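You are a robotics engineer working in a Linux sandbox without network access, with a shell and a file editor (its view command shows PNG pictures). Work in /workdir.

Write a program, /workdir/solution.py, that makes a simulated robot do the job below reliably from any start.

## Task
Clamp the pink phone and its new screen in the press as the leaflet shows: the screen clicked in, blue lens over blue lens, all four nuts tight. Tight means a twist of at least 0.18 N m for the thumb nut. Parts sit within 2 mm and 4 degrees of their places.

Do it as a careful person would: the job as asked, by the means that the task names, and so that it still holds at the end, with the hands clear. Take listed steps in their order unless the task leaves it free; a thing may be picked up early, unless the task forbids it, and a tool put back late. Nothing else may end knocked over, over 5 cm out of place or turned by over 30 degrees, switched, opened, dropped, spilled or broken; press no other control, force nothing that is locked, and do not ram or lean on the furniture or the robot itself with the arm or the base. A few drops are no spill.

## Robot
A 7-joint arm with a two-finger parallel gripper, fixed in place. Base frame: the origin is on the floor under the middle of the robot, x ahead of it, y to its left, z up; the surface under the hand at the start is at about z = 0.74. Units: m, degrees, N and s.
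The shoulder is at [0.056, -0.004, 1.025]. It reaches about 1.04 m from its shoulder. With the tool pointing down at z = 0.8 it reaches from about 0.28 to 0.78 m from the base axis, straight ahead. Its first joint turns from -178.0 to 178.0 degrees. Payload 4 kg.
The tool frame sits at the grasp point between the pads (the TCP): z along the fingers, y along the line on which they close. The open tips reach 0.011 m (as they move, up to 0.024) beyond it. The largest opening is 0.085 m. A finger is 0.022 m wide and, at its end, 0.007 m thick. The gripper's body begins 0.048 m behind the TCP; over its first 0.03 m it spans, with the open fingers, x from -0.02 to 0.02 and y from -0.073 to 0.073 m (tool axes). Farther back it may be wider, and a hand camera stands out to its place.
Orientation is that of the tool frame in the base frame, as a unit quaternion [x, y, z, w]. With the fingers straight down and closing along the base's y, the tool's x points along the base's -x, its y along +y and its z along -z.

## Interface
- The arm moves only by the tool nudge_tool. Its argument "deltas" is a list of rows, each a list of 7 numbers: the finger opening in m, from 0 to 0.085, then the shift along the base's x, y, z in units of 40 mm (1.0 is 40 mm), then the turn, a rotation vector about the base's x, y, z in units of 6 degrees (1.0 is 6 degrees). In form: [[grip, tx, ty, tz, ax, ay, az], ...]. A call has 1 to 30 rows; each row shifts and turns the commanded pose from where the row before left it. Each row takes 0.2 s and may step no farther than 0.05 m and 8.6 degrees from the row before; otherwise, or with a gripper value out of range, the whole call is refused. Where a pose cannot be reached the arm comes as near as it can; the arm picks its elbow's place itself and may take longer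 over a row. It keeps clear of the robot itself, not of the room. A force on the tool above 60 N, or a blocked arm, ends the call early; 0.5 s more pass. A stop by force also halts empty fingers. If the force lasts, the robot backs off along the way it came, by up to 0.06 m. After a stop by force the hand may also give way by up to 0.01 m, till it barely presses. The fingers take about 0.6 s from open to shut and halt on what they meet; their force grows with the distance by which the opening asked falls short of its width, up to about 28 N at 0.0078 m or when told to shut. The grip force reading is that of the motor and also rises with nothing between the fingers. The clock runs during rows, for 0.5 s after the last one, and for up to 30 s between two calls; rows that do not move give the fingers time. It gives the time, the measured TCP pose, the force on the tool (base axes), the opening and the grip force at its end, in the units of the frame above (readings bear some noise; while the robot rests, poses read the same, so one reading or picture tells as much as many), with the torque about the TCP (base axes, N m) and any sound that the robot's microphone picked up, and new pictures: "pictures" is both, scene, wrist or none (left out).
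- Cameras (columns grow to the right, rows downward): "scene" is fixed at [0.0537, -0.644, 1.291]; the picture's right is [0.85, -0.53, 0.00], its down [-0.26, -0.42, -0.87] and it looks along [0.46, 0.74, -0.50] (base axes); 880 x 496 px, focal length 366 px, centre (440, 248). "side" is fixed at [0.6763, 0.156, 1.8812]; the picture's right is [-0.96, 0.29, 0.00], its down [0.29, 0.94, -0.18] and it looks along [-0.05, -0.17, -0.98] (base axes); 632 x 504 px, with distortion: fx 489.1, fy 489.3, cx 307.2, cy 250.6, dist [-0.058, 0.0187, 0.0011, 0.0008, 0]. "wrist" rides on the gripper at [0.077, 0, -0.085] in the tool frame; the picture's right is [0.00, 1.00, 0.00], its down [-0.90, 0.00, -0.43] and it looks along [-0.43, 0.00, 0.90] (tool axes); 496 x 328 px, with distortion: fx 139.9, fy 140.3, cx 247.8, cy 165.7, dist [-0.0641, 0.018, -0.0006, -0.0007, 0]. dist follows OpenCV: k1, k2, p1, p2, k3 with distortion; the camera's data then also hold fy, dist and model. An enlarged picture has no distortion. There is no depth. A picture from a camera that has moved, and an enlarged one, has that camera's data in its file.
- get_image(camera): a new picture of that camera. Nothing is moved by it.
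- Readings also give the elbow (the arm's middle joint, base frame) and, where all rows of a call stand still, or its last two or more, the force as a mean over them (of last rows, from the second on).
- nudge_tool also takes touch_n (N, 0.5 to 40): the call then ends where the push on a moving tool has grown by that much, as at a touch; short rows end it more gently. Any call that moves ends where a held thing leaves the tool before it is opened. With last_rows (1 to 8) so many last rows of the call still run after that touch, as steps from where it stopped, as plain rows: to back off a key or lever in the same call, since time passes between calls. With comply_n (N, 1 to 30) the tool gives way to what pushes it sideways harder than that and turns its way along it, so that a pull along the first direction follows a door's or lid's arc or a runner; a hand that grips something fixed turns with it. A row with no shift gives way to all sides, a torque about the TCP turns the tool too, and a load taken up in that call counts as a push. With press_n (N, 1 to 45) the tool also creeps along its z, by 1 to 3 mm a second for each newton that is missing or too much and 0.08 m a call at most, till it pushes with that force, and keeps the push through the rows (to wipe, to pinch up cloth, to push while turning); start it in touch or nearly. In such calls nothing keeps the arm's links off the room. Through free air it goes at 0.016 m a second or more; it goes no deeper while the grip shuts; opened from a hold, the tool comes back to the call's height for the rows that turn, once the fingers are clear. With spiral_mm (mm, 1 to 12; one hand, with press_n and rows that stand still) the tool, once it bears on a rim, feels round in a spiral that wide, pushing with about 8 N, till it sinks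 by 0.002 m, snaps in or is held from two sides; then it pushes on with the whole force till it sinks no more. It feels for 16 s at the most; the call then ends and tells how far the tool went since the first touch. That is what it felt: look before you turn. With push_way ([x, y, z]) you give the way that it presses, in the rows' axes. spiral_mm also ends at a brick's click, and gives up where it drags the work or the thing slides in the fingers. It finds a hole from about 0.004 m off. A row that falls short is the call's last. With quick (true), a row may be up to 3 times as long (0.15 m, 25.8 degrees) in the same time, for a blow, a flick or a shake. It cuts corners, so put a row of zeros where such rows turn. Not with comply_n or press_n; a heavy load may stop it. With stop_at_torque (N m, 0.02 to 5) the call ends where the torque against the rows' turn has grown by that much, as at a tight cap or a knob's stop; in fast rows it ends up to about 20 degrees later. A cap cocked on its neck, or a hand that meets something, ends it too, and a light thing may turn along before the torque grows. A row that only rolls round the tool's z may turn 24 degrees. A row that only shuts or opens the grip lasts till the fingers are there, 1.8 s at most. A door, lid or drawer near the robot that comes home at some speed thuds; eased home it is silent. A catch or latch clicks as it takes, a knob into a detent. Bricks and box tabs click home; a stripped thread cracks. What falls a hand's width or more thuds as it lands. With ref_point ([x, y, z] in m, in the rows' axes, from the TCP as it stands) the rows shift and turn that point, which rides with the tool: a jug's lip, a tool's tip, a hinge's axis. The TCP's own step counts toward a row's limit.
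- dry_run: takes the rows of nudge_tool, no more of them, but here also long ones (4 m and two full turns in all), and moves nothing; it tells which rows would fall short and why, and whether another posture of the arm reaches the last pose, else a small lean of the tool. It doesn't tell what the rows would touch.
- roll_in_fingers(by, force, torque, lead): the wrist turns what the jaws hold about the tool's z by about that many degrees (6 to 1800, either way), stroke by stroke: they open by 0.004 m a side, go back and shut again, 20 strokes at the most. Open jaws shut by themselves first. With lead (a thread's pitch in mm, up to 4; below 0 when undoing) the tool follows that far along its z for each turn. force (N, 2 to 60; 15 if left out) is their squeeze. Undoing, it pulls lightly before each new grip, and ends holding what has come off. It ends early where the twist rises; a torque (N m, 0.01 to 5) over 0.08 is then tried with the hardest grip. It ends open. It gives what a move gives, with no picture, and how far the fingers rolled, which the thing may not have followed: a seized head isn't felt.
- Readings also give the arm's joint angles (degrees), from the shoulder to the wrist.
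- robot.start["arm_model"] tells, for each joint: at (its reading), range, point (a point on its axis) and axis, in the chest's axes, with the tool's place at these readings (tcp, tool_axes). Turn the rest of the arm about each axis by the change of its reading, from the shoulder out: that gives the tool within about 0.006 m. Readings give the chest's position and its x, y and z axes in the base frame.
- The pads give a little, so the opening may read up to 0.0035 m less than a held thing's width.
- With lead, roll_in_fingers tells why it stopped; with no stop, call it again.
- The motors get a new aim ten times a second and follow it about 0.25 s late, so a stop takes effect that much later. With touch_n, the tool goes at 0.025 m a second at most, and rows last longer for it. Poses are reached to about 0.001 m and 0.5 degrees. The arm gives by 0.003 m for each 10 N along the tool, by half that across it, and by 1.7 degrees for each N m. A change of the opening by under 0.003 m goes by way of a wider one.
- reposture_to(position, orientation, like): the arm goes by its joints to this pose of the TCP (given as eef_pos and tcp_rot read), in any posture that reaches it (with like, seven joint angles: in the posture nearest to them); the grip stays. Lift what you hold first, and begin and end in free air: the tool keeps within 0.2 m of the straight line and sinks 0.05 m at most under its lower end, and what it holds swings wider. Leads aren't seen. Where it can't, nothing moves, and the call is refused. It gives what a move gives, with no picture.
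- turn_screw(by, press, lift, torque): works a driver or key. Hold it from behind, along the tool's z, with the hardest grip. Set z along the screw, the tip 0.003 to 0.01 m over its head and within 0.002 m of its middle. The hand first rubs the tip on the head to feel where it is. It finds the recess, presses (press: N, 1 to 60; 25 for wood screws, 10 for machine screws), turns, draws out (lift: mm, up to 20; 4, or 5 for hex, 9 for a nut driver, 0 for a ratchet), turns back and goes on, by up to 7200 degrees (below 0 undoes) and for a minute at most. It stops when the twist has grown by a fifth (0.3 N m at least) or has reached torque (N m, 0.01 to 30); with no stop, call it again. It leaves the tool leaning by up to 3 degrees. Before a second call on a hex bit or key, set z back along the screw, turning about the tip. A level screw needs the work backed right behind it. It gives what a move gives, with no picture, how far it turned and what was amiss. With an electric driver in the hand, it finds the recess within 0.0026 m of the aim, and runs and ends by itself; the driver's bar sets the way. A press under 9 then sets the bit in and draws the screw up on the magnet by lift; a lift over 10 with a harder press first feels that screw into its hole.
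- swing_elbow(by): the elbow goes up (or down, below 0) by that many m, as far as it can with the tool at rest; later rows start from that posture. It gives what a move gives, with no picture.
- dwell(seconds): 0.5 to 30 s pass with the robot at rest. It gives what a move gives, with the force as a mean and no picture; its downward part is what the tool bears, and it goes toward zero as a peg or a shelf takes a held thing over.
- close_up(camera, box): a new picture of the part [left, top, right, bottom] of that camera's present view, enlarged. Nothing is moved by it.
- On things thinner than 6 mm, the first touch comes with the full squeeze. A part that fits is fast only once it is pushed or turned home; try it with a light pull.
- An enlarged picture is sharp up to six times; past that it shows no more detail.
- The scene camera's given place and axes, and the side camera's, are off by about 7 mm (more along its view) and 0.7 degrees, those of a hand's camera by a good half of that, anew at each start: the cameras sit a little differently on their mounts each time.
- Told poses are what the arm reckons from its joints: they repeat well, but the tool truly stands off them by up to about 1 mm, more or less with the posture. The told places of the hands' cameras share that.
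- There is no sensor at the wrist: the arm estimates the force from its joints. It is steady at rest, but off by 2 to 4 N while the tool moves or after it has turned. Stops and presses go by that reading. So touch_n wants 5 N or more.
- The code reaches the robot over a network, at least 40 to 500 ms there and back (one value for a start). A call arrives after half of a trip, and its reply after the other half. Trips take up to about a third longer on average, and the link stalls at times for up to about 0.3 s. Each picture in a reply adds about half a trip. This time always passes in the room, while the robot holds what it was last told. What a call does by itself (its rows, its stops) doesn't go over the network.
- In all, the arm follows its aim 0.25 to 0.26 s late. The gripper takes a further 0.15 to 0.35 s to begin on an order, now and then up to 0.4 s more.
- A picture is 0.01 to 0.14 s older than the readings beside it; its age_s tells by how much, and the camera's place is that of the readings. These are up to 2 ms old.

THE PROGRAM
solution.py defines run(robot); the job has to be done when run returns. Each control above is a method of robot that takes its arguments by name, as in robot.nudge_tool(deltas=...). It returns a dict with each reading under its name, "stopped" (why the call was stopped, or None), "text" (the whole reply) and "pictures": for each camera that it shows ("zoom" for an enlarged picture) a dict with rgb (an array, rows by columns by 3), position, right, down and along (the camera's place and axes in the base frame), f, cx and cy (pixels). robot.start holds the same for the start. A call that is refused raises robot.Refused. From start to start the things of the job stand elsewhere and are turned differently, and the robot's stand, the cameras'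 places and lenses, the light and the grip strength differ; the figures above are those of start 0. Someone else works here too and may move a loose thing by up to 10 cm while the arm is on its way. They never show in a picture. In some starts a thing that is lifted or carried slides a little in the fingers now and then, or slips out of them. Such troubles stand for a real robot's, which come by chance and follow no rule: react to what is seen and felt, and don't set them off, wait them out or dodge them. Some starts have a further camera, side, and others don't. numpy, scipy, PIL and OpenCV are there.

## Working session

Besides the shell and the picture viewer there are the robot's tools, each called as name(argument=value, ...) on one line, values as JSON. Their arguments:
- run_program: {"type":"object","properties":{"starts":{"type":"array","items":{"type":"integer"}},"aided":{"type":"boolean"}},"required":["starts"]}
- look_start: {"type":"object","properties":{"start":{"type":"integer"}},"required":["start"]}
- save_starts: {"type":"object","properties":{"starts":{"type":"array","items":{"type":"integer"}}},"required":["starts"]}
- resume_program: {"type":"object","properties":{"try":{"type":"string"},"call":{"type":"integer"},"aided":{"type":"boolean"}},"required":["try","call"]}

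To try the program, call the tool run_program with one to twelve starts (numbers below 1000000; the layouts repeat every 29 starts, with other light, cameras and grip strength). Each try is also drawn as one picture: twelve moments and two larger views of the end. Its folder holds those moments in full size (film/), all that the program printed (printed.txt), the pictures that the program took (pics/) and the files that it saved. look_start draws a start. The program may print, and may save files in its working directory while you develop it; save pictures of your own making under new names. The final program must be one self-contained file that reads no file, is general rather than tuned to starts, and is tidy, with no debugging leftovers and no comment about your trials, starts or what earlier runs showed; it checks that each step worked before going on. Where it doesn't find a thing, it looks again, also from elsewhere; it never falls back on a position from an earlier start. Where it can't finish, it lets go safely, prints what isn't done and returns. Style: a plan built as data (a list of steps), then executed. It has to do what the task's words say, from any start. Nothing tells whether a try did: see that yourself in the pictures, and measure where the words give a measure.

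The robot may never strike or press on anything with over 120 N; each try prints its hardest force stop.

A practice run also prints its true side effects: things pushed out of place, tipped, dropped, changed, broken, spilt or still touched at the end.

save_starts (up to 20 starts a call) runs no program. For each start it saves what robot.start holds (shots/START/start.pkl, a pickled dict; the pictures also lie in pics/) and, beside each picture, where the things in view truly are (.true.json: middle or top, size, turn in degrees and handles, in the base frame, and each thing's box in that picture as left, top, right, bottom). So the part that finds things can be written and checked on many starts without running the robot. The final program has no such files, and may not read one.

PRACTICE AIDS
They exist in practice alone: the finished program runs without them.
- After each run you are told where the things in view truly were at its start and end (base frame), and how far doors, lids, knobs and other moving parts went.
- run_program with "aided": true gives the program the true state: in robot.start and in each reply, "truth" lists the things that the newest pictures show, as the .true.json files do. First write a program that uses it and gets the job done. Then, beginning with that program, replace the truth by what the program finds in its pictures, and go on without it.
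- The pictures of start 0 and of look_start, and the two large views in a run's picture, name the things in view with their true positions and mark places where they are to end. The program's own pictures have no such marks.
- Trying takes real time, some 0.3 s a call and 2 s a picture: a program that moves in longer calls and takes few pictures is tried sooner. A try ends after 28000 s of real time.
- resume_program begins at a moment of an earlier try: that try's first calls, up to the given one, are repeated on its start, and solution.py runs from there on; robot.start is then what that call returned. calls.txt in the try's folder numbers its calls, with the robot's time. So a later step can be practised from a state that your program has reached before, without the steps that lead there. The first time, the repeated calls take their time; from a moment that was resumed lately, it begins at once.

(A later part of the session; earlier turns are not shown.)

run_program(starts=[27,28,45,52,53,145,148,151,154,157], aided=false)

```text
start 27: the program ran to its end; ended at 1174 s after 736 calls; force stops 0; side effects: none; picture: runs/033_start27/film.png
truly, at the start (base frame, m): end stop middle [0.731, -0.264, 0.752], turned -113.0 degrees; end stop middle [0.697, 0.575, 0.752], turned -51.0 degrees; silicone bed middle [0.516, 0.398, 0.754], turned -99.0 degrees; pink phone body middle [0.602, 0.384, 0.755], turned -99.0 degrees; pressing pad middle [0.596, -0.104, 0.754], turned -89.0 degrees; pressure plate middle [0.684, -0.102, 0.755], turned -89.0 degrees; cross bar middle [0.75, -0.1, 0.756], turned -89.0 degrees; cross bar middle [0.798, -0.099, 0.756], turned -89.0 degrees; white phone screen middle [0.689, 0.369, 0.752], turned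 -99.0 degrees; thumb nut middle [0.46, 0.097, 0.747], turned -103.0 degrees; thumb nut middle [0.566, 0.135, 0.747], turned 7.0 degrees; thumb nut middle [0.496, 0.237, 0.747], turned -23.0 degrees; thumb nut middle [0.508, 0.168, 0.747], turned -36.0 degrees; phone parts board middle [0.602, 0.384, 0.745], turned -99.0 degrees
truly, at the end (base frame, m): end stop middle [0.691, 0.048, 0.766], turned -91.0 degrees; end stop middle [0.69, 0.192, 0.766], turned 91.0 degrees; silicone bed middle [0.691, 0.12, 0.757], turned -90.0 degrees; pink phone body middle [0.691, 0.12, 0.764], turned -90.0 degrees; pressing pad middle [0.657, 0.009, 0.762], turned -3.0 degrees; pressure plate middle [0.684, -0.102, 0.755], turned -89.0 degrees; cross bar middle [0.75, -0.1, 0.756], turned -89.0 degrees; cross bar middle [0.798, -0.099, 0.756], turned -89.0 degrees; white phone screen middle [0.691, 0.12, 0.768], turned -90.0 degrees; thumb nut middle [0.46, 0.097, 0.747], turned -103.0 degrees; thumb nut middle [0.566, 0.135, 0.747], turned 7.0 degrees; thumb nut middle [0.496, 0.237, 0.747], turned -23.0 degrees; thumb nut middle [0.508, 0.168, 0.747], turned -36.0 degrees; phone parts board middle [0.602, 0.384, 0.745], turned -99.0 degrees
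lay on the pad: the arm stopped short (stopped in row 22: the held thing left the tool; the commanded pose is now the measured one)
lay on the pad: the pressing pad cannot be reached
lay on the pad: the pressing pad cannot be reached
lay on the pad: the pressing pad cannot be reached
lay on the pad: the pressing pad cannot be reached
lay on the pad: no pressing pad is to be seen
lay on the pad: no pressing pad is to be seen
lay on the pad: no pressing pad is to be seen
Not done: lay on the pad; lay on the plate; set the first bar; set the second bar; screw on nut 1; screw on nut 2; screw on nut 3; screw on nut 4; tighten the nuts; check the screen's click; take the hand away

start 28: the program ran to its end; ended at 2630 s after 1285 calls; force stops 0; side effects: none; picture: runs/033_start28/film.png
truly, at the start (base frame, m): end stop middle [0.565, -0.352, 0.752], turned -53.0 degrees; end stop middle [0.902, 0.368, 0.752], turned 24.0 degrees; silicone bed middle [0.471, 0.334, 0.754], turned -85.0 degrees; pink phone body middle [0.558, 0.341, 0.755], turned -85.0 degrees; pressing pad middle [0.53, -0.192, 0.754], turned -88.0 degrees; pressure plate middle [0.618, -0.189, 0.755], turned -88.0 degrees; cross bar middle [0.684, -0.187, 0.756], turned -88.0 degrees; cross bar middle [0.732, -0.186, 0.756], turned -88.0 degrees; white phone screen middle [0.646, 0.349, 0.752], turned -85.0 degrees; thumb nut middle [0.588, 0.517, 0.747], turned -149.0 degrees; thumb nut middle [0.761, 0.023, 0.747], turned 159.0 degrees; thumb nut middle [0.498, 0.138, 0.747], turned 155.0 degrees; thumb nut middle [0.666, 0.208, 0.747], turned 157.0 degrees; phone parts board middle [0.558, 0.341, 0.745], turned -85.0 degrees
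truly, at the end (base frame, m): end stop middle [0.64, -0.001, 0.766], turned -90.0 degrees; end stop middle [0.64, 0.142, 0.766], turned 91.0 degrees; silicone bed middle [0.64, 0.07, 0.756], turned -90.0 degrees; pink phone body middle [0.64, 0.07, 0.763], turned -90.0 degrees; pressing pad middle [0.64, 0.07, 0.771], turned 90.0 degrees; pressure plate middle [0.641, 0.07, 0.779], turned 90.0 degrees; cross bar middle [0.639, 0.035, 0.788], turned 0.0 degrees; cross bar middle [0.639, 0.106, 0.788], turned 0.0 degrees; white phone screen middle [0.64, 0.07, 0.767], turned -90.0 degrees; thumb nut middle [0.687, 0.106, 0.8], turned 13.0 degrees; thumb nut middle [0.593, 0.034, 0.8], turned 87.0 degrees; thumb nut middle [0.687, 0.034, 0.8], turned 0.0 degrees; thumb nut middle [0.593, 0.106, 0.8], turned -77.0 degrees; press parts board middle [0.618, -0.189, 0.745], turned -88.0 degrees; screen press leaflet middle [0.889, 0.065, 0.873], turned -90.0 degrees
truly, parts that move: light switch rocker turns from -7 (shut) to 7 (open) degrees: 7 at the start, 7 to 7 on the way, 7 at the end
screw on nut 3: the thumb nut is not in the fingers
The phone and its screen are clamped in the press.

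start 45: the program ran to its end; ended at 2746 s after 1405 calls; force stops 0; side effects: none; picture: runs/033_start45/film.png
truly, at the start (base frame, m): end stop middle [0.547, -0.347, 0.752], turned 3.0 degrees; end stop middle [0.739, 0.468, 0.752], turned -149.0 degrees; silicone bed middle [0.586, 0.274, 0.754], turned -80.0 degrees; pink phone body middle [0.673, 0.289, 0.755], turned -80.0 degrees; pressing pad middle [0.531, -0.133, 0.754], turned -100.0 degrees; pressure plate middle [0.618, -0.147, 0.755], turned -100.0 degrees; cross bar middle [0.683, -0.158, 0.756], turned -100.0 degrees; cross bar middle [0.731, -0.166, 0.756], turned -100.0 degrees; white phone screen middle [0.76, 0.303, 0.752], turned -80.0 degrees; thumb nut middle [0.487, 0.274, 0.747], turned -43.0 degrees; thumb nut middle [0.786, 0.136, 0.747], turned -124.0 degrees; thumb nut middle [0.53, 0.021, 0.747], turned -113.0 degrees; thumb nut middle [0.678, -0.333, 0.747], turned 71.0 degrees; press parts board middle [0.618, -0.147, 0.745], turned -100.0 degrees
truly, at the end (base frame, m): end stop middle [0.69, -0.002, 0.766], turned -90.0 degrees; end stop middle [0.69, 0.142, 0.766], turned 91.0 degrees; silicone bed middle [0.691, 0.07, 0.756], turned -90.0 degrees; pink phone body middle [0.69, 0.07, 0.763], turned -90.0 degrees; pressing pad middle [0.69, 0.069, 0.771], turned 90.0 degrees; pressure plate middle [0.691, 0.07, 0.779], turned 90.0 degrees; cross bar middle [0.69, 0.034, 0.788], turned 0.0 degrees; cross bar middle [0.69, 0.106, 0.788], turned 0.0 degrees; white phone screen middle [0.69, 0.07, 0.767], turned -90.0 degrees; thumb nut middle [0.643, 0.106, 0.8], turned 147.0 degrees; thumb nut middle [0.737, 0.106, 0.8], turned 54.0 degrees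; thumb nut middle [0.737, 0.034, 0.8], turned 87.0 degrees; thumb nut middle [0.643, 0.034, 0.8], turned -145.0 degrees; press parts board middle [0.618, -0.147, 0.745], turned -100.0 degrees
set the second end stop: the end stop is not where it was seen
The phone and its screen are clamped in the press.

start 52: the program ran to its end; ended at 2770 s after 1316 calls; force stops 0; side effects: none; picture: runs/033_start52/film.png
truly, at the start (base frame, m): end stop middle [0.894, -0.222, 0.752], turned -123.0 degrees; end stop middle [0.778, 0.436, 0.752], turned 107.0 degrees; silicone bed middle [0.504, 0.307, 0.754], turned -89.0 degrees; pink phone body middle [0.592, 0.308, 0.755], turned -89.0 degrees; pressing pad middle [0.487, -0.205, 0.754], turned -89.0 degrees; pressure plate middle [0.575, -0.203, 0.755], turned -89.0 degrees; cross bar middle [0.641, -0.202, 0.756], turned -89.0 degrees; cross bar middle [0.689, -0.201, 0.756], turned -89.0 degrees; white phone screen middle [0.68, 0.31, 0.752], turned -89.0 degrees; thumb nut middle [0.488, 0.101, 0.747], turned 164.0 degrees; thumb nut middle [0.545, 0.169, 0.747], turned -160.0 degrees; thumb nut middle [0.729, -0.056, 0.747], turned 117.0 degrees; thumb nut middle [0.745, 0.068, 0.747], turned -125.0 degrees; press parts board middle [0.575, -0.203, 0.745], turned -89.0 degrees
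truly, at the end (base frame, m): end stop middle [0.64, 0.142, 0.766], turned 90.0 degrees; end stop middle [0.64, -0.001, 0.766], turned -89.0 degrees; silicone bed middle [0.64, 0.071, 0.756], turned -90.0 degrees; pink phone body middle [0.639, 0.071, 0.763], turned -90.0 degrees; pressing pad middle [0.639, 0.07, 0.771], turned 90.0 degrees; pressure plate middle [0.64, 0.07, 0.779], turned 90.0 degrees; cross bar middle [0.639, 0.035, 0.788], turned 0.0 degrees; cross bar middle [0.64, 0.106, 0.788], turned 0.0 degrees; white phone screen middle [0.639, 0.071, 0.767], turned -90.0 degrees; thumb nut middle [0.687, 0.034, 0.8], turned -31.0 degrees; thumb nut middle [0.593, 0.106, 0.8], turned 74.0 degrees; thumb nut middle [0.593, 0.034, 0.8], turned -59.0 degrees; thumb nut middle [0.687, 0.106, 0.8], turned -31.0 degrees; press parts board middle [0.575, -0.203, 0.745], turned -89.0 degrees; screen press leaflet middle [0.883, 0.089, 0.873], turned -89.0 degrees; phone parts board middle [0.592, 0.308, 0.745], turned -89.0 degrees
The phone and its screen are clamped in the press.

start 53: the program ran to its end; ended at 2522 s after 1323 calls; force stops 0; side effects: none; picture: runs/033_start53/film.png
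truly, at the start (base frame, m): end stop middle [0.685, -0.367, 0.752], turned -44.0 degrees; end stop middle [0.84, 0.438, 0.752], turned 83.0 degrees; silicone bed middle [0.545, 0.291, 0.754], turned -89.0 degrees; pink phone body middle [0.633, 0.292, 0.755], turned -89.0 degrees; pressing pad middle [0.539, -0.18, 0.754], turned -85.0 degrees; pressure plate middle [0.627, -0.173, 0.755], turned -85.0 degrees; cross bar middle [0.692, -0.167, 0.756], turned -85.0 degrees; cross bar middle [0.74, -0.163, 0.756], turned -85.0 degrees; white phone screen middle [0.721, 0.294, 0.752], turned -89.0 degrees; thumb nut middle [0.433, 0.196, 0.747], turned 21.0 degrees; thumb nut middle [0.37, 0.217, 0.747], turned 144.0 degrees; thumb nut middle [0.454, -0.032, 0.747], turned 165.0 degrees; thumb nut middle [0.45, 0.015, 0.747], turned 8.0 degrees; press parts board middle [0.627, -0.173, 0.745], turned -85.0 degrees
truly, at the end (base frame, m): end stop middle [0.64, -0.001, 0.766], turned -90.0 degrees; end stop middle [0.64, 0.142, 0.766], turned 91.0 degrees; silicone bed middle [0.64, 0.07, 0.756], turned -90.0 degrees; pink phone body middle [0.64, 0.07, 0.763], turned -90.0 degrees; pressing pad middle [0.64, 0.07, 0.772], turned 90.0 degrees; pressure plate middle [0.641, 0.07, 0.779], turned 90.0 degrees; cross bar middle [0.64, 0.035, 0.788], turned 0.0 degrees; cross bar middle [0.64, 0.106, 0.788], turned 0.0 degrees; white phone screen middle [0.64, 0.07, 0.767], turned -90.0 degrees; thumb nut middle [0.687, 0.106, 0.8], turned -164.0 degrees; thumb nut middle [0.687, 0.034, 0.8], turned -69.0 degrees; thumb nut middle [0.593, 0.034, 0.8], turned 11.0 degrees; thumb nut middle [0.593, 0.106, 0.8], turned -32.0 degrees; press parts board middle [0.627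, -0.173, 0.745], turned -85.0 degrees; screen press leaflet middle [0.889, 0.07, 0.873], turned -90.0 degrees
truly, parts that move: light switch rocker turns from -7 (shut) to 7 (open) degrees: 7 at the start, 7 to 7 on the way, 7 at the end
screw on nut 1: the thumb nut is not where it was seen
The phone and its screen are clamped in the press.

start 145: the program ran to its end; ended at 2490 s after 1394 calls; force stops 0; side effects: none; picture: runs/033_start145/film.png
truly, at the start (base frame, m): end stop middle [0.837, -0.378, 0.752], turned -176.0 degrees; end stop middle [0.651, 0.386, 0.752], turned 97.0 degrees; silicone bed middle [0.478, 0.146, 0.754], turned -74.0 degrees; pink phone body middle [0.563, 0.17, 0.755], turned -74.0 degrees; pressing pad middle [0.539, -0.3, 0.754], turned -88.0 degrees; pressure plate middle [0.627, -0.297, 0.755], turned -88.0 degrees; cross bar middle [0.693, -0.295, 0.756], turned -88.0 degrees; cross bar middle [0.741, -0.293, 0.756], turned -88.0 degrees; white phone screen middle [0.647, 0.195, 0.752], turned -74.0 degrees; thumb nut middle [0.748, 0.015, 0.747], turned 57.0 degrees; thumb nut middle [0.451, -0.18, 0.747], turned -130.0 degrees; thumb nut middle [0.76, 0.089, 0.747], turned 87.0 degrees; thumb nut middle [0.732, -0.159, 0.747], turned -105.0 degrees
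truly, at the end (base frame, m): end stop middle [0.641, 0.042, 0.766], turned 91.0 degrees; end stop middle [0.64, -0.102, 0.766], turned -90.0 degrees; silicone bed middle [0.641, -0.03, 0.756], turned 90.0 degrees; pink phone body middle [0.641, -0.031, 0.763], turned -90.0 degrees; pressing pad middle [0.641, -0.03, 0.771], turned -90.0 degrees; pressure plate middle [0.641, -0.031, 0.779], turned -90.0 degrees; cross bar middle [0.64, -0.065, 0.788], turned 0.0 degrees; cross bar middle [0.641, 0.006, 0.788], turned 0.0 degrees; white phone screen middle [0.641, -0.031, 0.767], turned -90.0 degrees; thumb nut middle [0.593, 0.006, 0.8], turned 138.0 degrees; thumb nut middle [0.687, -0.066, 0.8], turned 35.0 degrees; thumb nut middle [0.687, 0.006, 0.8], turned 92.0 degrees; thumb nut middle [0.593, -0.066, 0.8], turned 35.0 degrees; phone parts board middle [0.563, 0.17, 0.745], turned -74.0 degrees; press parts board middle [0.627, -0.297, 0.745], turned -88.0 degrees; screen press leaflet middle [0.889, -0.03, 0.873], turned -90.0 degrees
lay on the pad: the pressing pad is not in the fingers
screw on nut 1: the arm stopped short (stopped in row 3: the held thing left the tool; the commanded pose is now the measured one)
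The phone and its screen are clamped in the press.

start 148: the program ran to its end; ended at 2616 s after 1438 calls; force stops 0; side effects: none; picture: runs/033_start148/film.png
truly, at the start (base frame, m): end stop middle [0.541, -0.467, 0.752], turned -5.0 degrees; end stop middle [0.904, 0.267, 0.752], turned 155.0 degrees; silicone bed middle [0.542, 0.193, 0.754], turned -91.0 degrees; pink phone body middle [0.63, 0.191, 0.755], turned -91.0 degrees; pressing pad middle [0.514, -0.279, 0.754], turned -92.0 degrees; pressure plate middle [0.602, -0.283, 0.755], turned -92.0 degrees; cross bar middle [0.668, -0.285, 0.756], turned -92.0 degrees; cross bar middle [0.716, -0.287, 0.756], turned -92.0 degrees; white phone screen middle [0.718, 0.189, 0.752], turned -91.0 degrees; thumb nut middle [0.461, -0.125, 0.747], turned -109.0 degrees; thumb nut middle [0.727, -0.148, 0.747], turned 108.0 degrees; thumb nut middle [0.446, 0.204, 0.747], turned -177.0 degrees; thumb nut middle [0.523, -0.068, 0.747], turned 131.0 degrees; press parts board middle [0.602, -0.283, 0.745], turned -92.0 degrees
truly, at the end (base frame, m): end stop middle [0.641, -0.101, 0.766], turned -91.0 degrees; end stop middle [0.64, 0.042, 0.766], turned 91.0 degrees; silicone bed middle [0.64, -0.03, 0.756], turned 90.0 degrees; pink phone body middle [0.641, -0.029, 0.763], turned -90.0 degrees; pressing pad middle [0.641, -0.03, 0.771], turned -90.0 degrees; pressure plate middle [0.641, -0.03, 0.779], turned -90.0 degrees; cross bar middle [0.641, -0.065, 0.788], turned 0.0 degrees; cross bar middle [0.64, 0.006, 0.788], turned 0.0 degrees; white phone screen middle [0.641, -0.029, 0.767], turned -90.0 degrees; thumb nut middle [0.687, -0.066, 0.8], turned 104.0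 degrees; thumb nut middle [0.687, 0.006, 0.8], turned -72.0 degrees; thumb nut middle [0.593, 0.006, 0.8], turned 83.0 degrees; thumb nut middle [0.593, -0.066, 0.8], turned -71.0 degrees; press parts board middle [0.602, -0.283, 0.745], turned -92.0 degrees; phone parts board middle [0.63, 0.191, 0.745], turned -91.0 degrees; screen press leaflet middle [0.887, -0.048, 0.873], turned -90.0 degrees
truly, parts that move: light switch rocker turns from -7 (shut) to 7 (open) degrees: 7 at the start, 7 to 7 on the way, 7 at the end
lay on the pad: the arm stopped short (stopped in row 3: the held thing left the tool; the commanded pose is now the measured one)
lay on the pad: the pressing pad is not where it was seen
The phone and its screen are clamped in the press.

start 151: the program ran to its end; ended at 2234 s after 1276 calls; force stops 0; side effects: none; picture: runs/033_start151/film.png
truly, at the start (base frame, m): end stop middle [0.328, -0.077, 0.752], turned 8.0 degrees; end stop middle [0.723, 0.557, 0.752], turned -43.0 degrees; silicone bed middle [0.46, 0.34, 0.754], turned -104.0 degrees; pink phone body middle [0.545, 0.319, 0.755], turned -104.0 degrees; pressing pad middle [0.541, -0.186, 0.754], turned -96.0 degrees; pressure plate middle [0.629, -0.195, 0.755], turned -96.0 degrees; cross bar middle [0.694, -0.201, 0.756], turned -96.0 degrees; cross bar middle [0.742, -0.206, 0.756], turned -96.0 degrees; white phone screen middle [0.631, 0.298, 0.752], turned -104.0 degrees; thumb nut middle [0.532, 0.009, 0.747], turned -13.0 degrees; thumb nut middle [0.535, 0.063, 0.747], turned 139.0 degrees; thumb nut middle [0.413, 0.137, 0.747], turned -103.0 degrees; thumb nut middle [0.429, -0.132, 0.747], turned -156.0 degrees; press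 parts board middle [0.629, -0.195, 0.745], turned -96.0 degrees; screen press leaflet middle [0.833, 0.162, 0.873], turned -87.0 degrees; phone parts board middle [0.545, 0.319, 0.745], turned -104.0 degrees
truly, at the end (base frame, m): end stop middle [0.64, -0.001, 0.766], turned -90.0 degrees; end stop middle [0.64, 0.142, 0.766], turned 90.0 degrees; silicone bed middle [0.64, 0.07, 0.756], turned -90.0 degrees; pink phone body middle [0.64, 0.07, 0.763], turned -90.0 degrees; pressing pad middle [0.64, 0.07, 0.771], turned 90.0 degrees; pressure plate middle [0.641, 0.07, 0.779], turned 90.0 degrees; cross bar middle [0.639, 0.034, 0.788], turned 0.0 degrees; cross bar middle [0.64, 0.105, 0.788], turned 0.0 degrees; white phone screen middle [0.64, 0.07, 0.767], turned -90.0 degrees; thumb nut middle [0.593, 0.034, 0.8], turned 127.0 degrees; thumb nut middle [0.687, 0.106, 0.8], turned -24.0 degrees; thumb nut middle [0.687, 0.034, 0.8], turned 75.0 degrees; thumb nut middle [0.593, 0.106, 0.8], turned 90.0 degrees; press parts board middle [0.629, -0.195, 0.745], turned -96.0 degrees; screen press leaflet middle [0.833, 0.162, 0.873], turned -87.0 degrees; phone parts board middle [0.545, 0.319, 0.745], turned -104.0 degrees
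truly, parts that move: door lever turns from 0 (shut) to 40 (open) degrees: -0 at the start, -0 to -0 on the way, -0 at the end
The phone and its screen are clamped in the press.

start 154: the program ran to its end; ended at 2912 s after 1487 calls; force stops 0; side effects: none; picture: runs/033_start154/film.png
truly, at the start (base frame, m): end stop middle [0.635, -0.358, 0.752], turned 65.0 degrees; end stop middle [0.754, 0.398, 0.752], turned 177.0 degrees; silicone bed middle [0.485, 0.32, 0.754], turned -91.0 degrees; pink phone body middle [0.573, 0.319, 0.755], turned -91.0 degrees; pressing pad middle [0.526, -0.215, 0.754], turned -82.0 degrees; pressure plate middle [0.614, -0.203, 0.755], turned -82.0 degrees; cross bar middle [0.679, -0.194, 0.756], turned -82.0 degrees; cross bar middle [0.727, -0.188, 0.756], turned -82.0 degrees; white phone screen middle [0.661, 0.318, 0.752], turned -91.0 degrees; thumb nut middle [0.439, 0.131, 0.747], turned 77.0 degrees; thumb nut middle [0.526, 0.191, 0.747], turned 31.0 degrees; thumb nut middle [0.499, 0.051, 0.747], turned 53.0 degrees; thumb nut middle [0.728, 0.203, 0.747], turned -131.0 degrees; press parts board middle [0.614, -0.203, 0.745], turned -82.0 degrees
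truly, at the end (base frame, m): end stop middle [0.64, -0.001, 0.766], turned -91.0 degrees; end stop middle [0.64, 0.142, 0.766], turned 90.0 degrees; silicone bed middle [0.64, 0.07, 0.756], turned -90.0 degrees; pink phone body middle [0.639, 0.071, 0.763], turned -90.0 degrees; pressing pad middle [0.639, 0.07, 0.771], turned 90.0 degrees; pressure plate middle [0.64, 0.07, 0.779], turned 90.0 degrees; cross bar middle [0.639, 0.035, 0.788], turned 0.0 degrees; cross bar middle [0.64, 0.106, 0.788], turned 0.0 degrees; white phone screen middle [0.639, 0.071, 0.767], turned -89.0 degrees; thumb nut middle [0.687, 0.034, 0.8], turned -91.0 degrees; thumb nut middle [0.593, 0.034, 0.8], turned 166.0 degrees; thumb nut middle [0.593, 0.106, 0.8], turned -108.0 degrees; thumb nut middle [0.687, 0.106, 0.8], turned 29.0 degrees; press parts board middle [0.614, -0.203, 0.745], turned -82.0 degrees; screen press leaflet middle [0.884, -0.003, 0.873], turned -90.0 degrees; phone parts board middle [0.573, 0.319, 0.745], turned -91.0 degrees
truly, parts that move: light switch rocker turns from -7 (shut) to 7 (open) degrees: 7 at the start, 7 to 7 on the way, 7 at the end
set the second end stop: the end stop is not where it was seen
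lay on the pad: the pressing pad is not in the fingers
lay on the plate: the arm stopped short (stopped in row 13: the held thing left the tool; the commanded pose is now the measured one)
set the second bar: the arm stopped short (stopped in row 1: the held thing left the tool; the commanded pose is now the measured one)
The phone and its screen are clamped in the press.

start 157: the program ran to its end; ended at 2404 s after 1346 calls; force stops 0; side effects: none; picture: runs/033_start157/film.png
truly, at the start (base frame, m): end stop middle [0.679, -0.309, 0.752], turned 73.0 degrees; end stop middle [0.548, 0.476, 0.752], turned 31.0 degrees; silicone bed middle [0.548, 0.319, 0.754], turned -90.0 degrees; pink phone body middle [0.636, 0.319, 0.755], turned -90.0 degrees; pressing pad middle [0.453, -0.108, 0.754], turned -107.0 degrees; pressure plate middle [0.537, -0.134, 0.755], turned -107.0 degrees; cross bar middle [0.6, -0.154, 0.756], turned -107.0 degrees; cross bar middle [0.645, -0.168, 0.756], turned -107.0 degrees; white phone screen middle [0.724, 0.319, 0.752], turned -90.0 degrees; thumb nut middle [0.379, 0.214, 0.747], turned -92.0 degrees; thumb nut middle [0.542, 0.089, 0.747], turned -113.0 degrees; thumb nut middle [0.749, -0.1, 0.747], turned 104.0 degrees; thumb nut middle [0.751, 0.193, 0.747], turned 105.0 degrees; phone parts board middle [0.636, 0.319, 0.745], turned -90.0 degrees
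truly, at the end (base frame, m): end stop middle [0.64, 0.142, 0.766], turned 91.0 degrees; end stop middle [0.641, -0.001, 0.766], turned -91.0 degrees; silicone bed middle [0.641, 0.07, 0.756], turned -90.0 degrees; pink phone body middle [0.641, 0.071, 0.763], turned -90.0 degrees; pressing pad middle [0.641, 0.07, 0.771], turned -90.0 degrees; pressure plate middle [0.641, 0.07, 0.779], turned -90.0 degrees; cross bar middle [0.641, 0.035, 0.788], turned 180.0 degrees; cross bar middle [0.641, 0.106, 0.788], turned 180.0 degrees; white phone screen middle [0.641, 0.071, 0.767], turned -90.0 degrees; thumb nut middle [0.687, 0.034, 0.8], turned 103.0 degrees; thumb nut middle [0.593, 0.106, 0.8], turned 145.0 degrees; thumb nut middle [0.593, 0.034, 0.8], turned -9.0 degrees; thumb nut middle [0.687, 0.106, 0.8], turned -53.0 degrees; press parts board middle [0.537, -0.134, 0.745], turned -107.0 degrees; screen press leaflet middle [0.889, 0.07, 0.873], turned -90.0 degrees
screw on nut 1: the thumb nut is not where it was seen
The phone and its screen are clamped in the press.
```

```bash
cd /workdir && ls runs/033_start27 && ls runs/033_start27/film && for s in 27 28 45 52 53 145 148 151 154 157; do echo "== $s"; grep -n -i -E "click|pop|snap|thud|crack" runs/033_start$s/calls.txt | cut -c1-200 | tail -n 12; done; head -n 5 runs/033_start28/calls.txt | cut -c1-300
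```

```text
calls.txt
film
film.png
pics
printed.txt
solution.py
00_0s.png
01_36s.png
02_59s.png
03_124s.png
04_181s.png
05_257s.png
06_322s.png
07_441s.png
08_629s.png
09_882s.png
10_1002s.png
11_1174s.png
== 27
== 28
== 45
== 52
== 53
== 145
== 148
== 151
== 154
== 157
1 3.5 s reposture_to
2 4.7 s nudge_tool
3 5.8 s nudge_tool
4 6.2 s close_up
5 8.4 s nudge_tool
```

View /workdir/runs/033_start27/film.png

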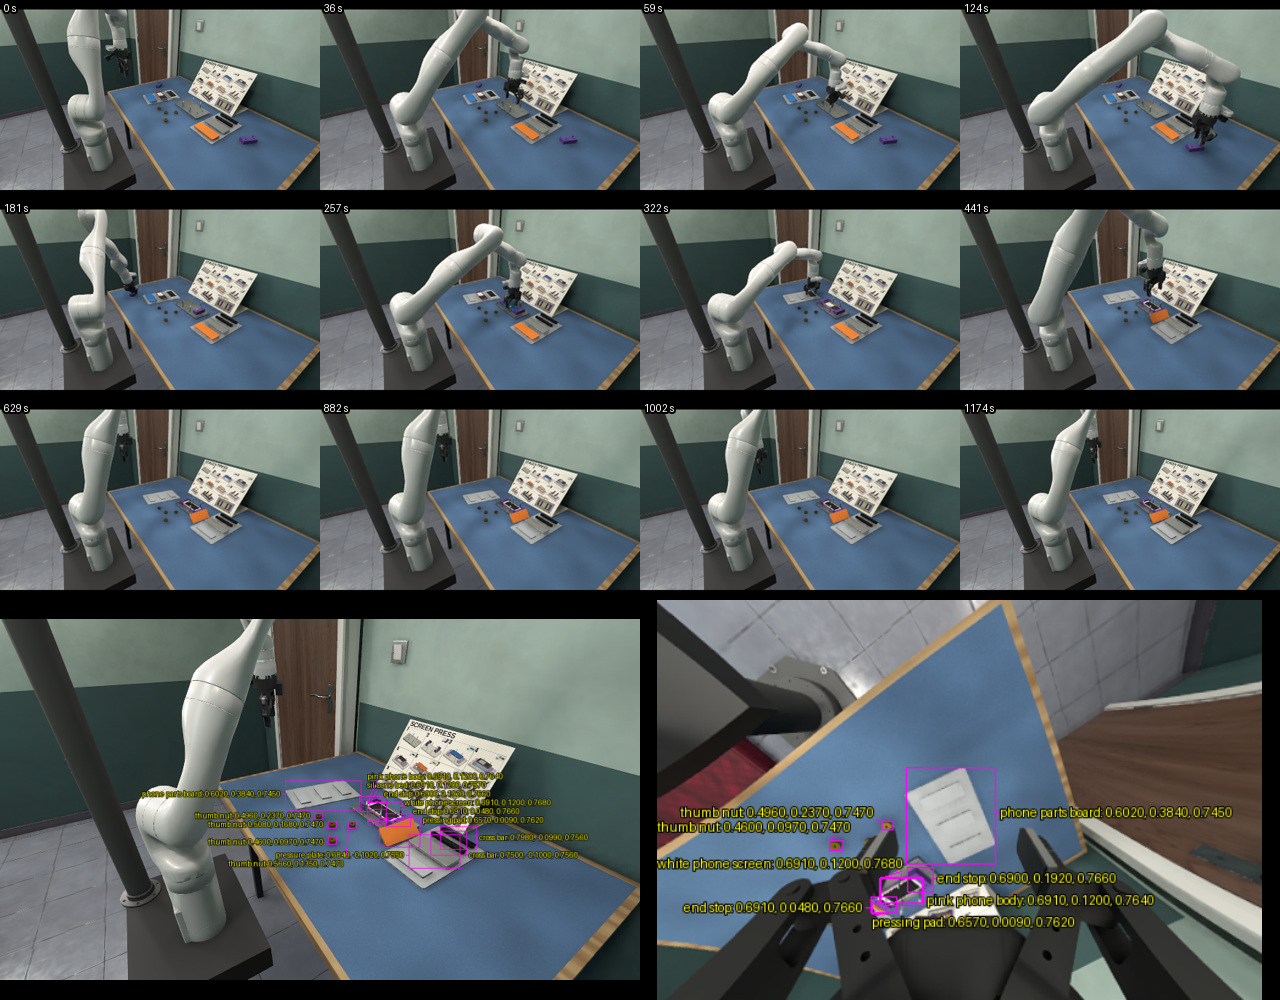

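View /workdir/runs/033_start154/film.png

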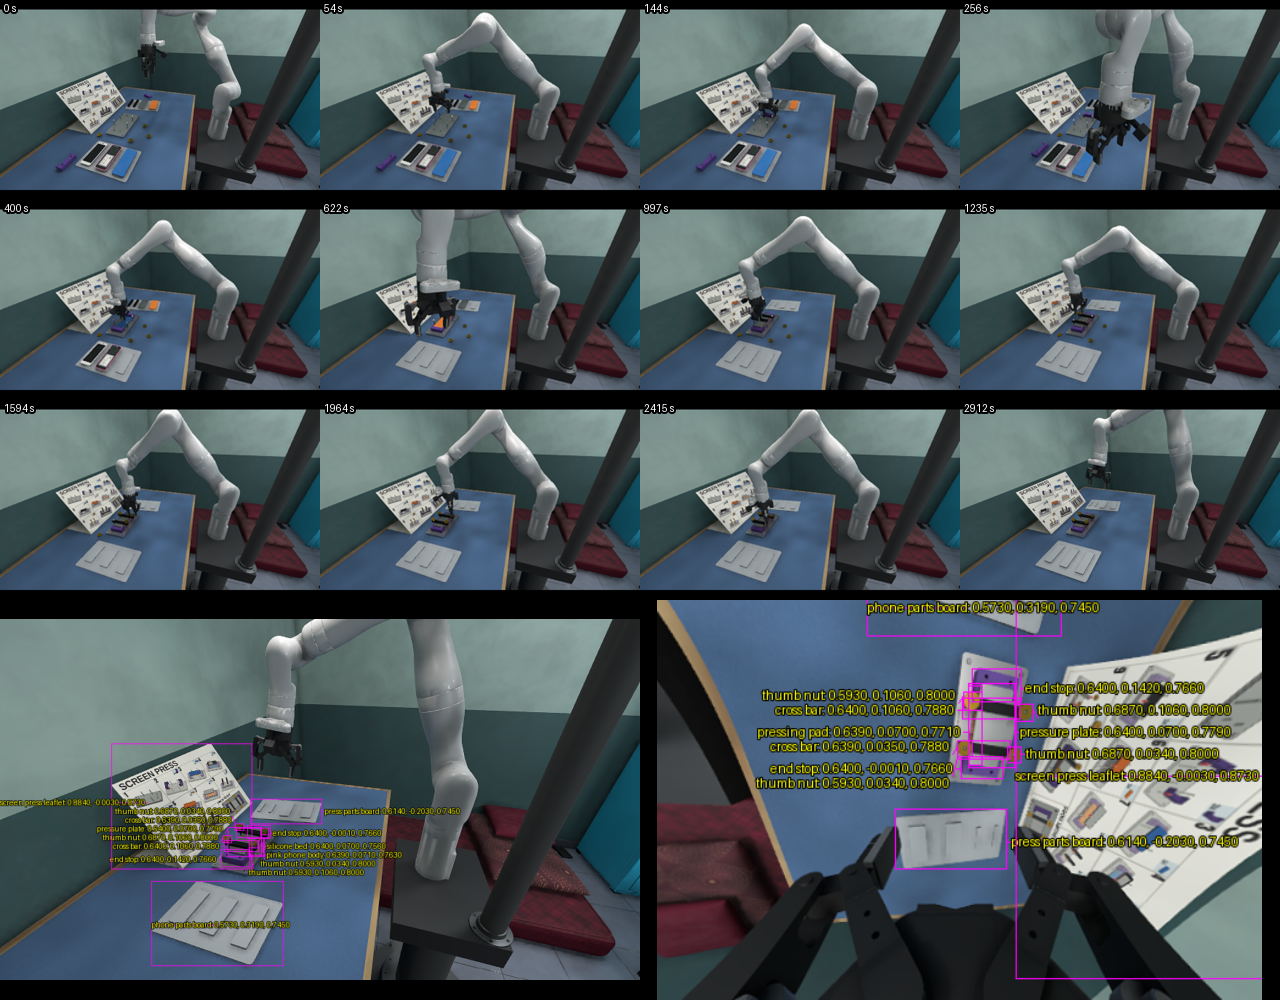

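```bash
cd /workdir && cmp solution.py runs/033_start154/solution.py && echo same; grep -n -i -E "open\(|truth|pickle|imwrite|\.save\(|debug|start [0-9]|trial|run 0" solution.py; echo ---; grep -n -i -E "clicked|pop|snap" solution.py | head -n 40; echo ---; sed -n '/def keep_click/,/^    def /p' solution.py; sed -n '/def tighten/,/^    def /p' solution.py | head -n 90; tail -n 75 solution.py
```

```text
same
646:    """The change of pose within the spans that gathers most edges, by narrowing down random trials."""
651:        trials = kept[random.integers(len(kept), size=count)] + random.uniform(-1, 1, (count, 6)) * spans * width
652:        trials = np.vstack([kept, np.clip(trials, -spans, spans)])
653:        votes = sum(edges.votes(trials, max(1.5, pixels * min(width, 0.5) / 3)) for edges in found)
654:        kept = trials[np.argsort(-votes)[:max(20, int(300 * width))]]
---
1292:        self.blocked.pop()
1425:        self.blocked.pop()
1607:    def clicked(self):
1608:        return self.arm.heard.rfind("snap") > self.arm.heard.rfind("pop")
1630:            if self.coax(screen, target) < 0.001 and self.clicked():
1669:        bench.doubt(bench.seated.pop())
1710:        """While the screen was last heard to pop, ease the nuts and tighten them in another order."""
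1712:            if self.clicked() and not self.eased:
1719:        if not self.clicked():
1720:            raise Defeat("the screen was last heard to pop out")
---
    def keep_click(self, *orders):
        """While the screen was last heard to pop, ease the nuts and tighten them in another order."""
        for order in orders:
            if self.clicked() and not self.eased:
                return
            self.eased = True
            for nut in self.nuts(order):
                self.ease(nut)
            self.tighten(order)
            self.eased = False
        if not self.clicked():
            raise Defeat("the screen was last heard to pop out")

    def withdraw(self):
    def tighten(self, order):
        """Go round the nuts crosswise, to keep the load even, till all four hold fast in the same round."""
        for _ in range(20):
            if all([self.twist(nut) for nut in self.nuts(order)]):
                return
        raise Trouble("a nut does not come tight")

    def keep_click(self, *orders):
        return [nuts[index] for index in order]

    def tighten(self, order):
        """Go round the nuts crosswise, to keep the load even, till all four hold fast in the same round."""
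        for _ in range(20):
            if all([self.twist(nut) for nut in self.nuts(order)]):
                return
        raise Trouble("a nut does not come tight")

    def keep_click(self, *orders):
        """While the screen was last heard to pop, ease the nuts and tighten them in another order."""
        for order in orders:
            if self.clicked() and not self.eased:
                return
            self.eased = True
            for nut in self.nuts(order):
                self.ease(nut)
            self.tighten(order)
            self.eased = False
        if not self.clicked():
            raise Defeat("the screen was last heard to pop out")

    def withdraw(self):
        self.arm.grip = WIDEST
        self.travel(self.lookouts()[2])


# ---------------------------------------------------------------- the plan

STUDS = CORNERS * (STUD_X, STUD_Y)      # in crosswise order

# A place is the pose of a part's top face in the press; after it comes the height of the rim to be passed.
PLAN = [
    ("survey the table", Worker.get_ready),
    ("set the first end stop", Worker.seat, STOP, level(PIN_X, 0, 0.024, 90), PIN_HEIGHT),
    ("set the second end stop", Worker.seat, STOP, level(-PIN_X, 0, 0.024, -90), PIN_HEIGHT),
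    ("lay in the bed", Worker.seat, BED, level(z=0.006), STOP.thickness),
    ("lay in the phone", Worker.seat, PHONE, level(z=0.014), STOP.thickness),
    ("click in the screen", Worker.fit_screen, 0.015),
    ("lay on the pad", Worker.seat, PAD, level(z=0.022), STOP.thickness),
    ("lay on the plate", Worker.seat, PLATE, level(z=0.030), STOP.thickness),
    ("set the first bar", Worker.seat, BAR, level(STUD_X, 0, 0.040, 90), STUD_HEIGHT),
    ("set the second bar", Worker.seat, BAR, level(-STUD_X, 0, 0.040, 90), STUD_HEIGHT),
    *((f"screw on nut {number}", Worker.screw_on, level(*stud, 0.0545), STUD_HEIGHT)
      for number, stud in enumerate(STUDS, 1)),
    ("tighten the nuts", Worker.tighten, (0, 1, 2, 3)),
    ("check the screen's click", Worker.keep_click, (1, 0, 3, 2), (2, 3, 0, 1)),
    ("take the hand away", Worker.withdraw),
]
ATTEMPTS = 8


def carry_out(robot, worker, title, action, *arguments):
    """Do one step, looking round and beginning again after a mishap; True if it got done."""
    for attempt in range(ATTEMPTS):
        try:
            if attempt:
                worker.recover()
            action(worker, *arguments)
            return True
        except (Trouble, robot.Refused) as trouble:
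            print(f"{title}: {trouble}")
            if isinstance(trouble, Defeat):
                break
    return False


def run(robot):
    worker = Worker(robot)
    for number, step in enumerate(PLAN):
        if not carry_out(robot, worker, *step):
            carry_out(robot, worker, "let go", Worker.recover)
            print("Not done:", "; ".join(title for title, *_ in PLAN[number:]))
            return
    print("The phone and its screen are clamped in the press.")
```

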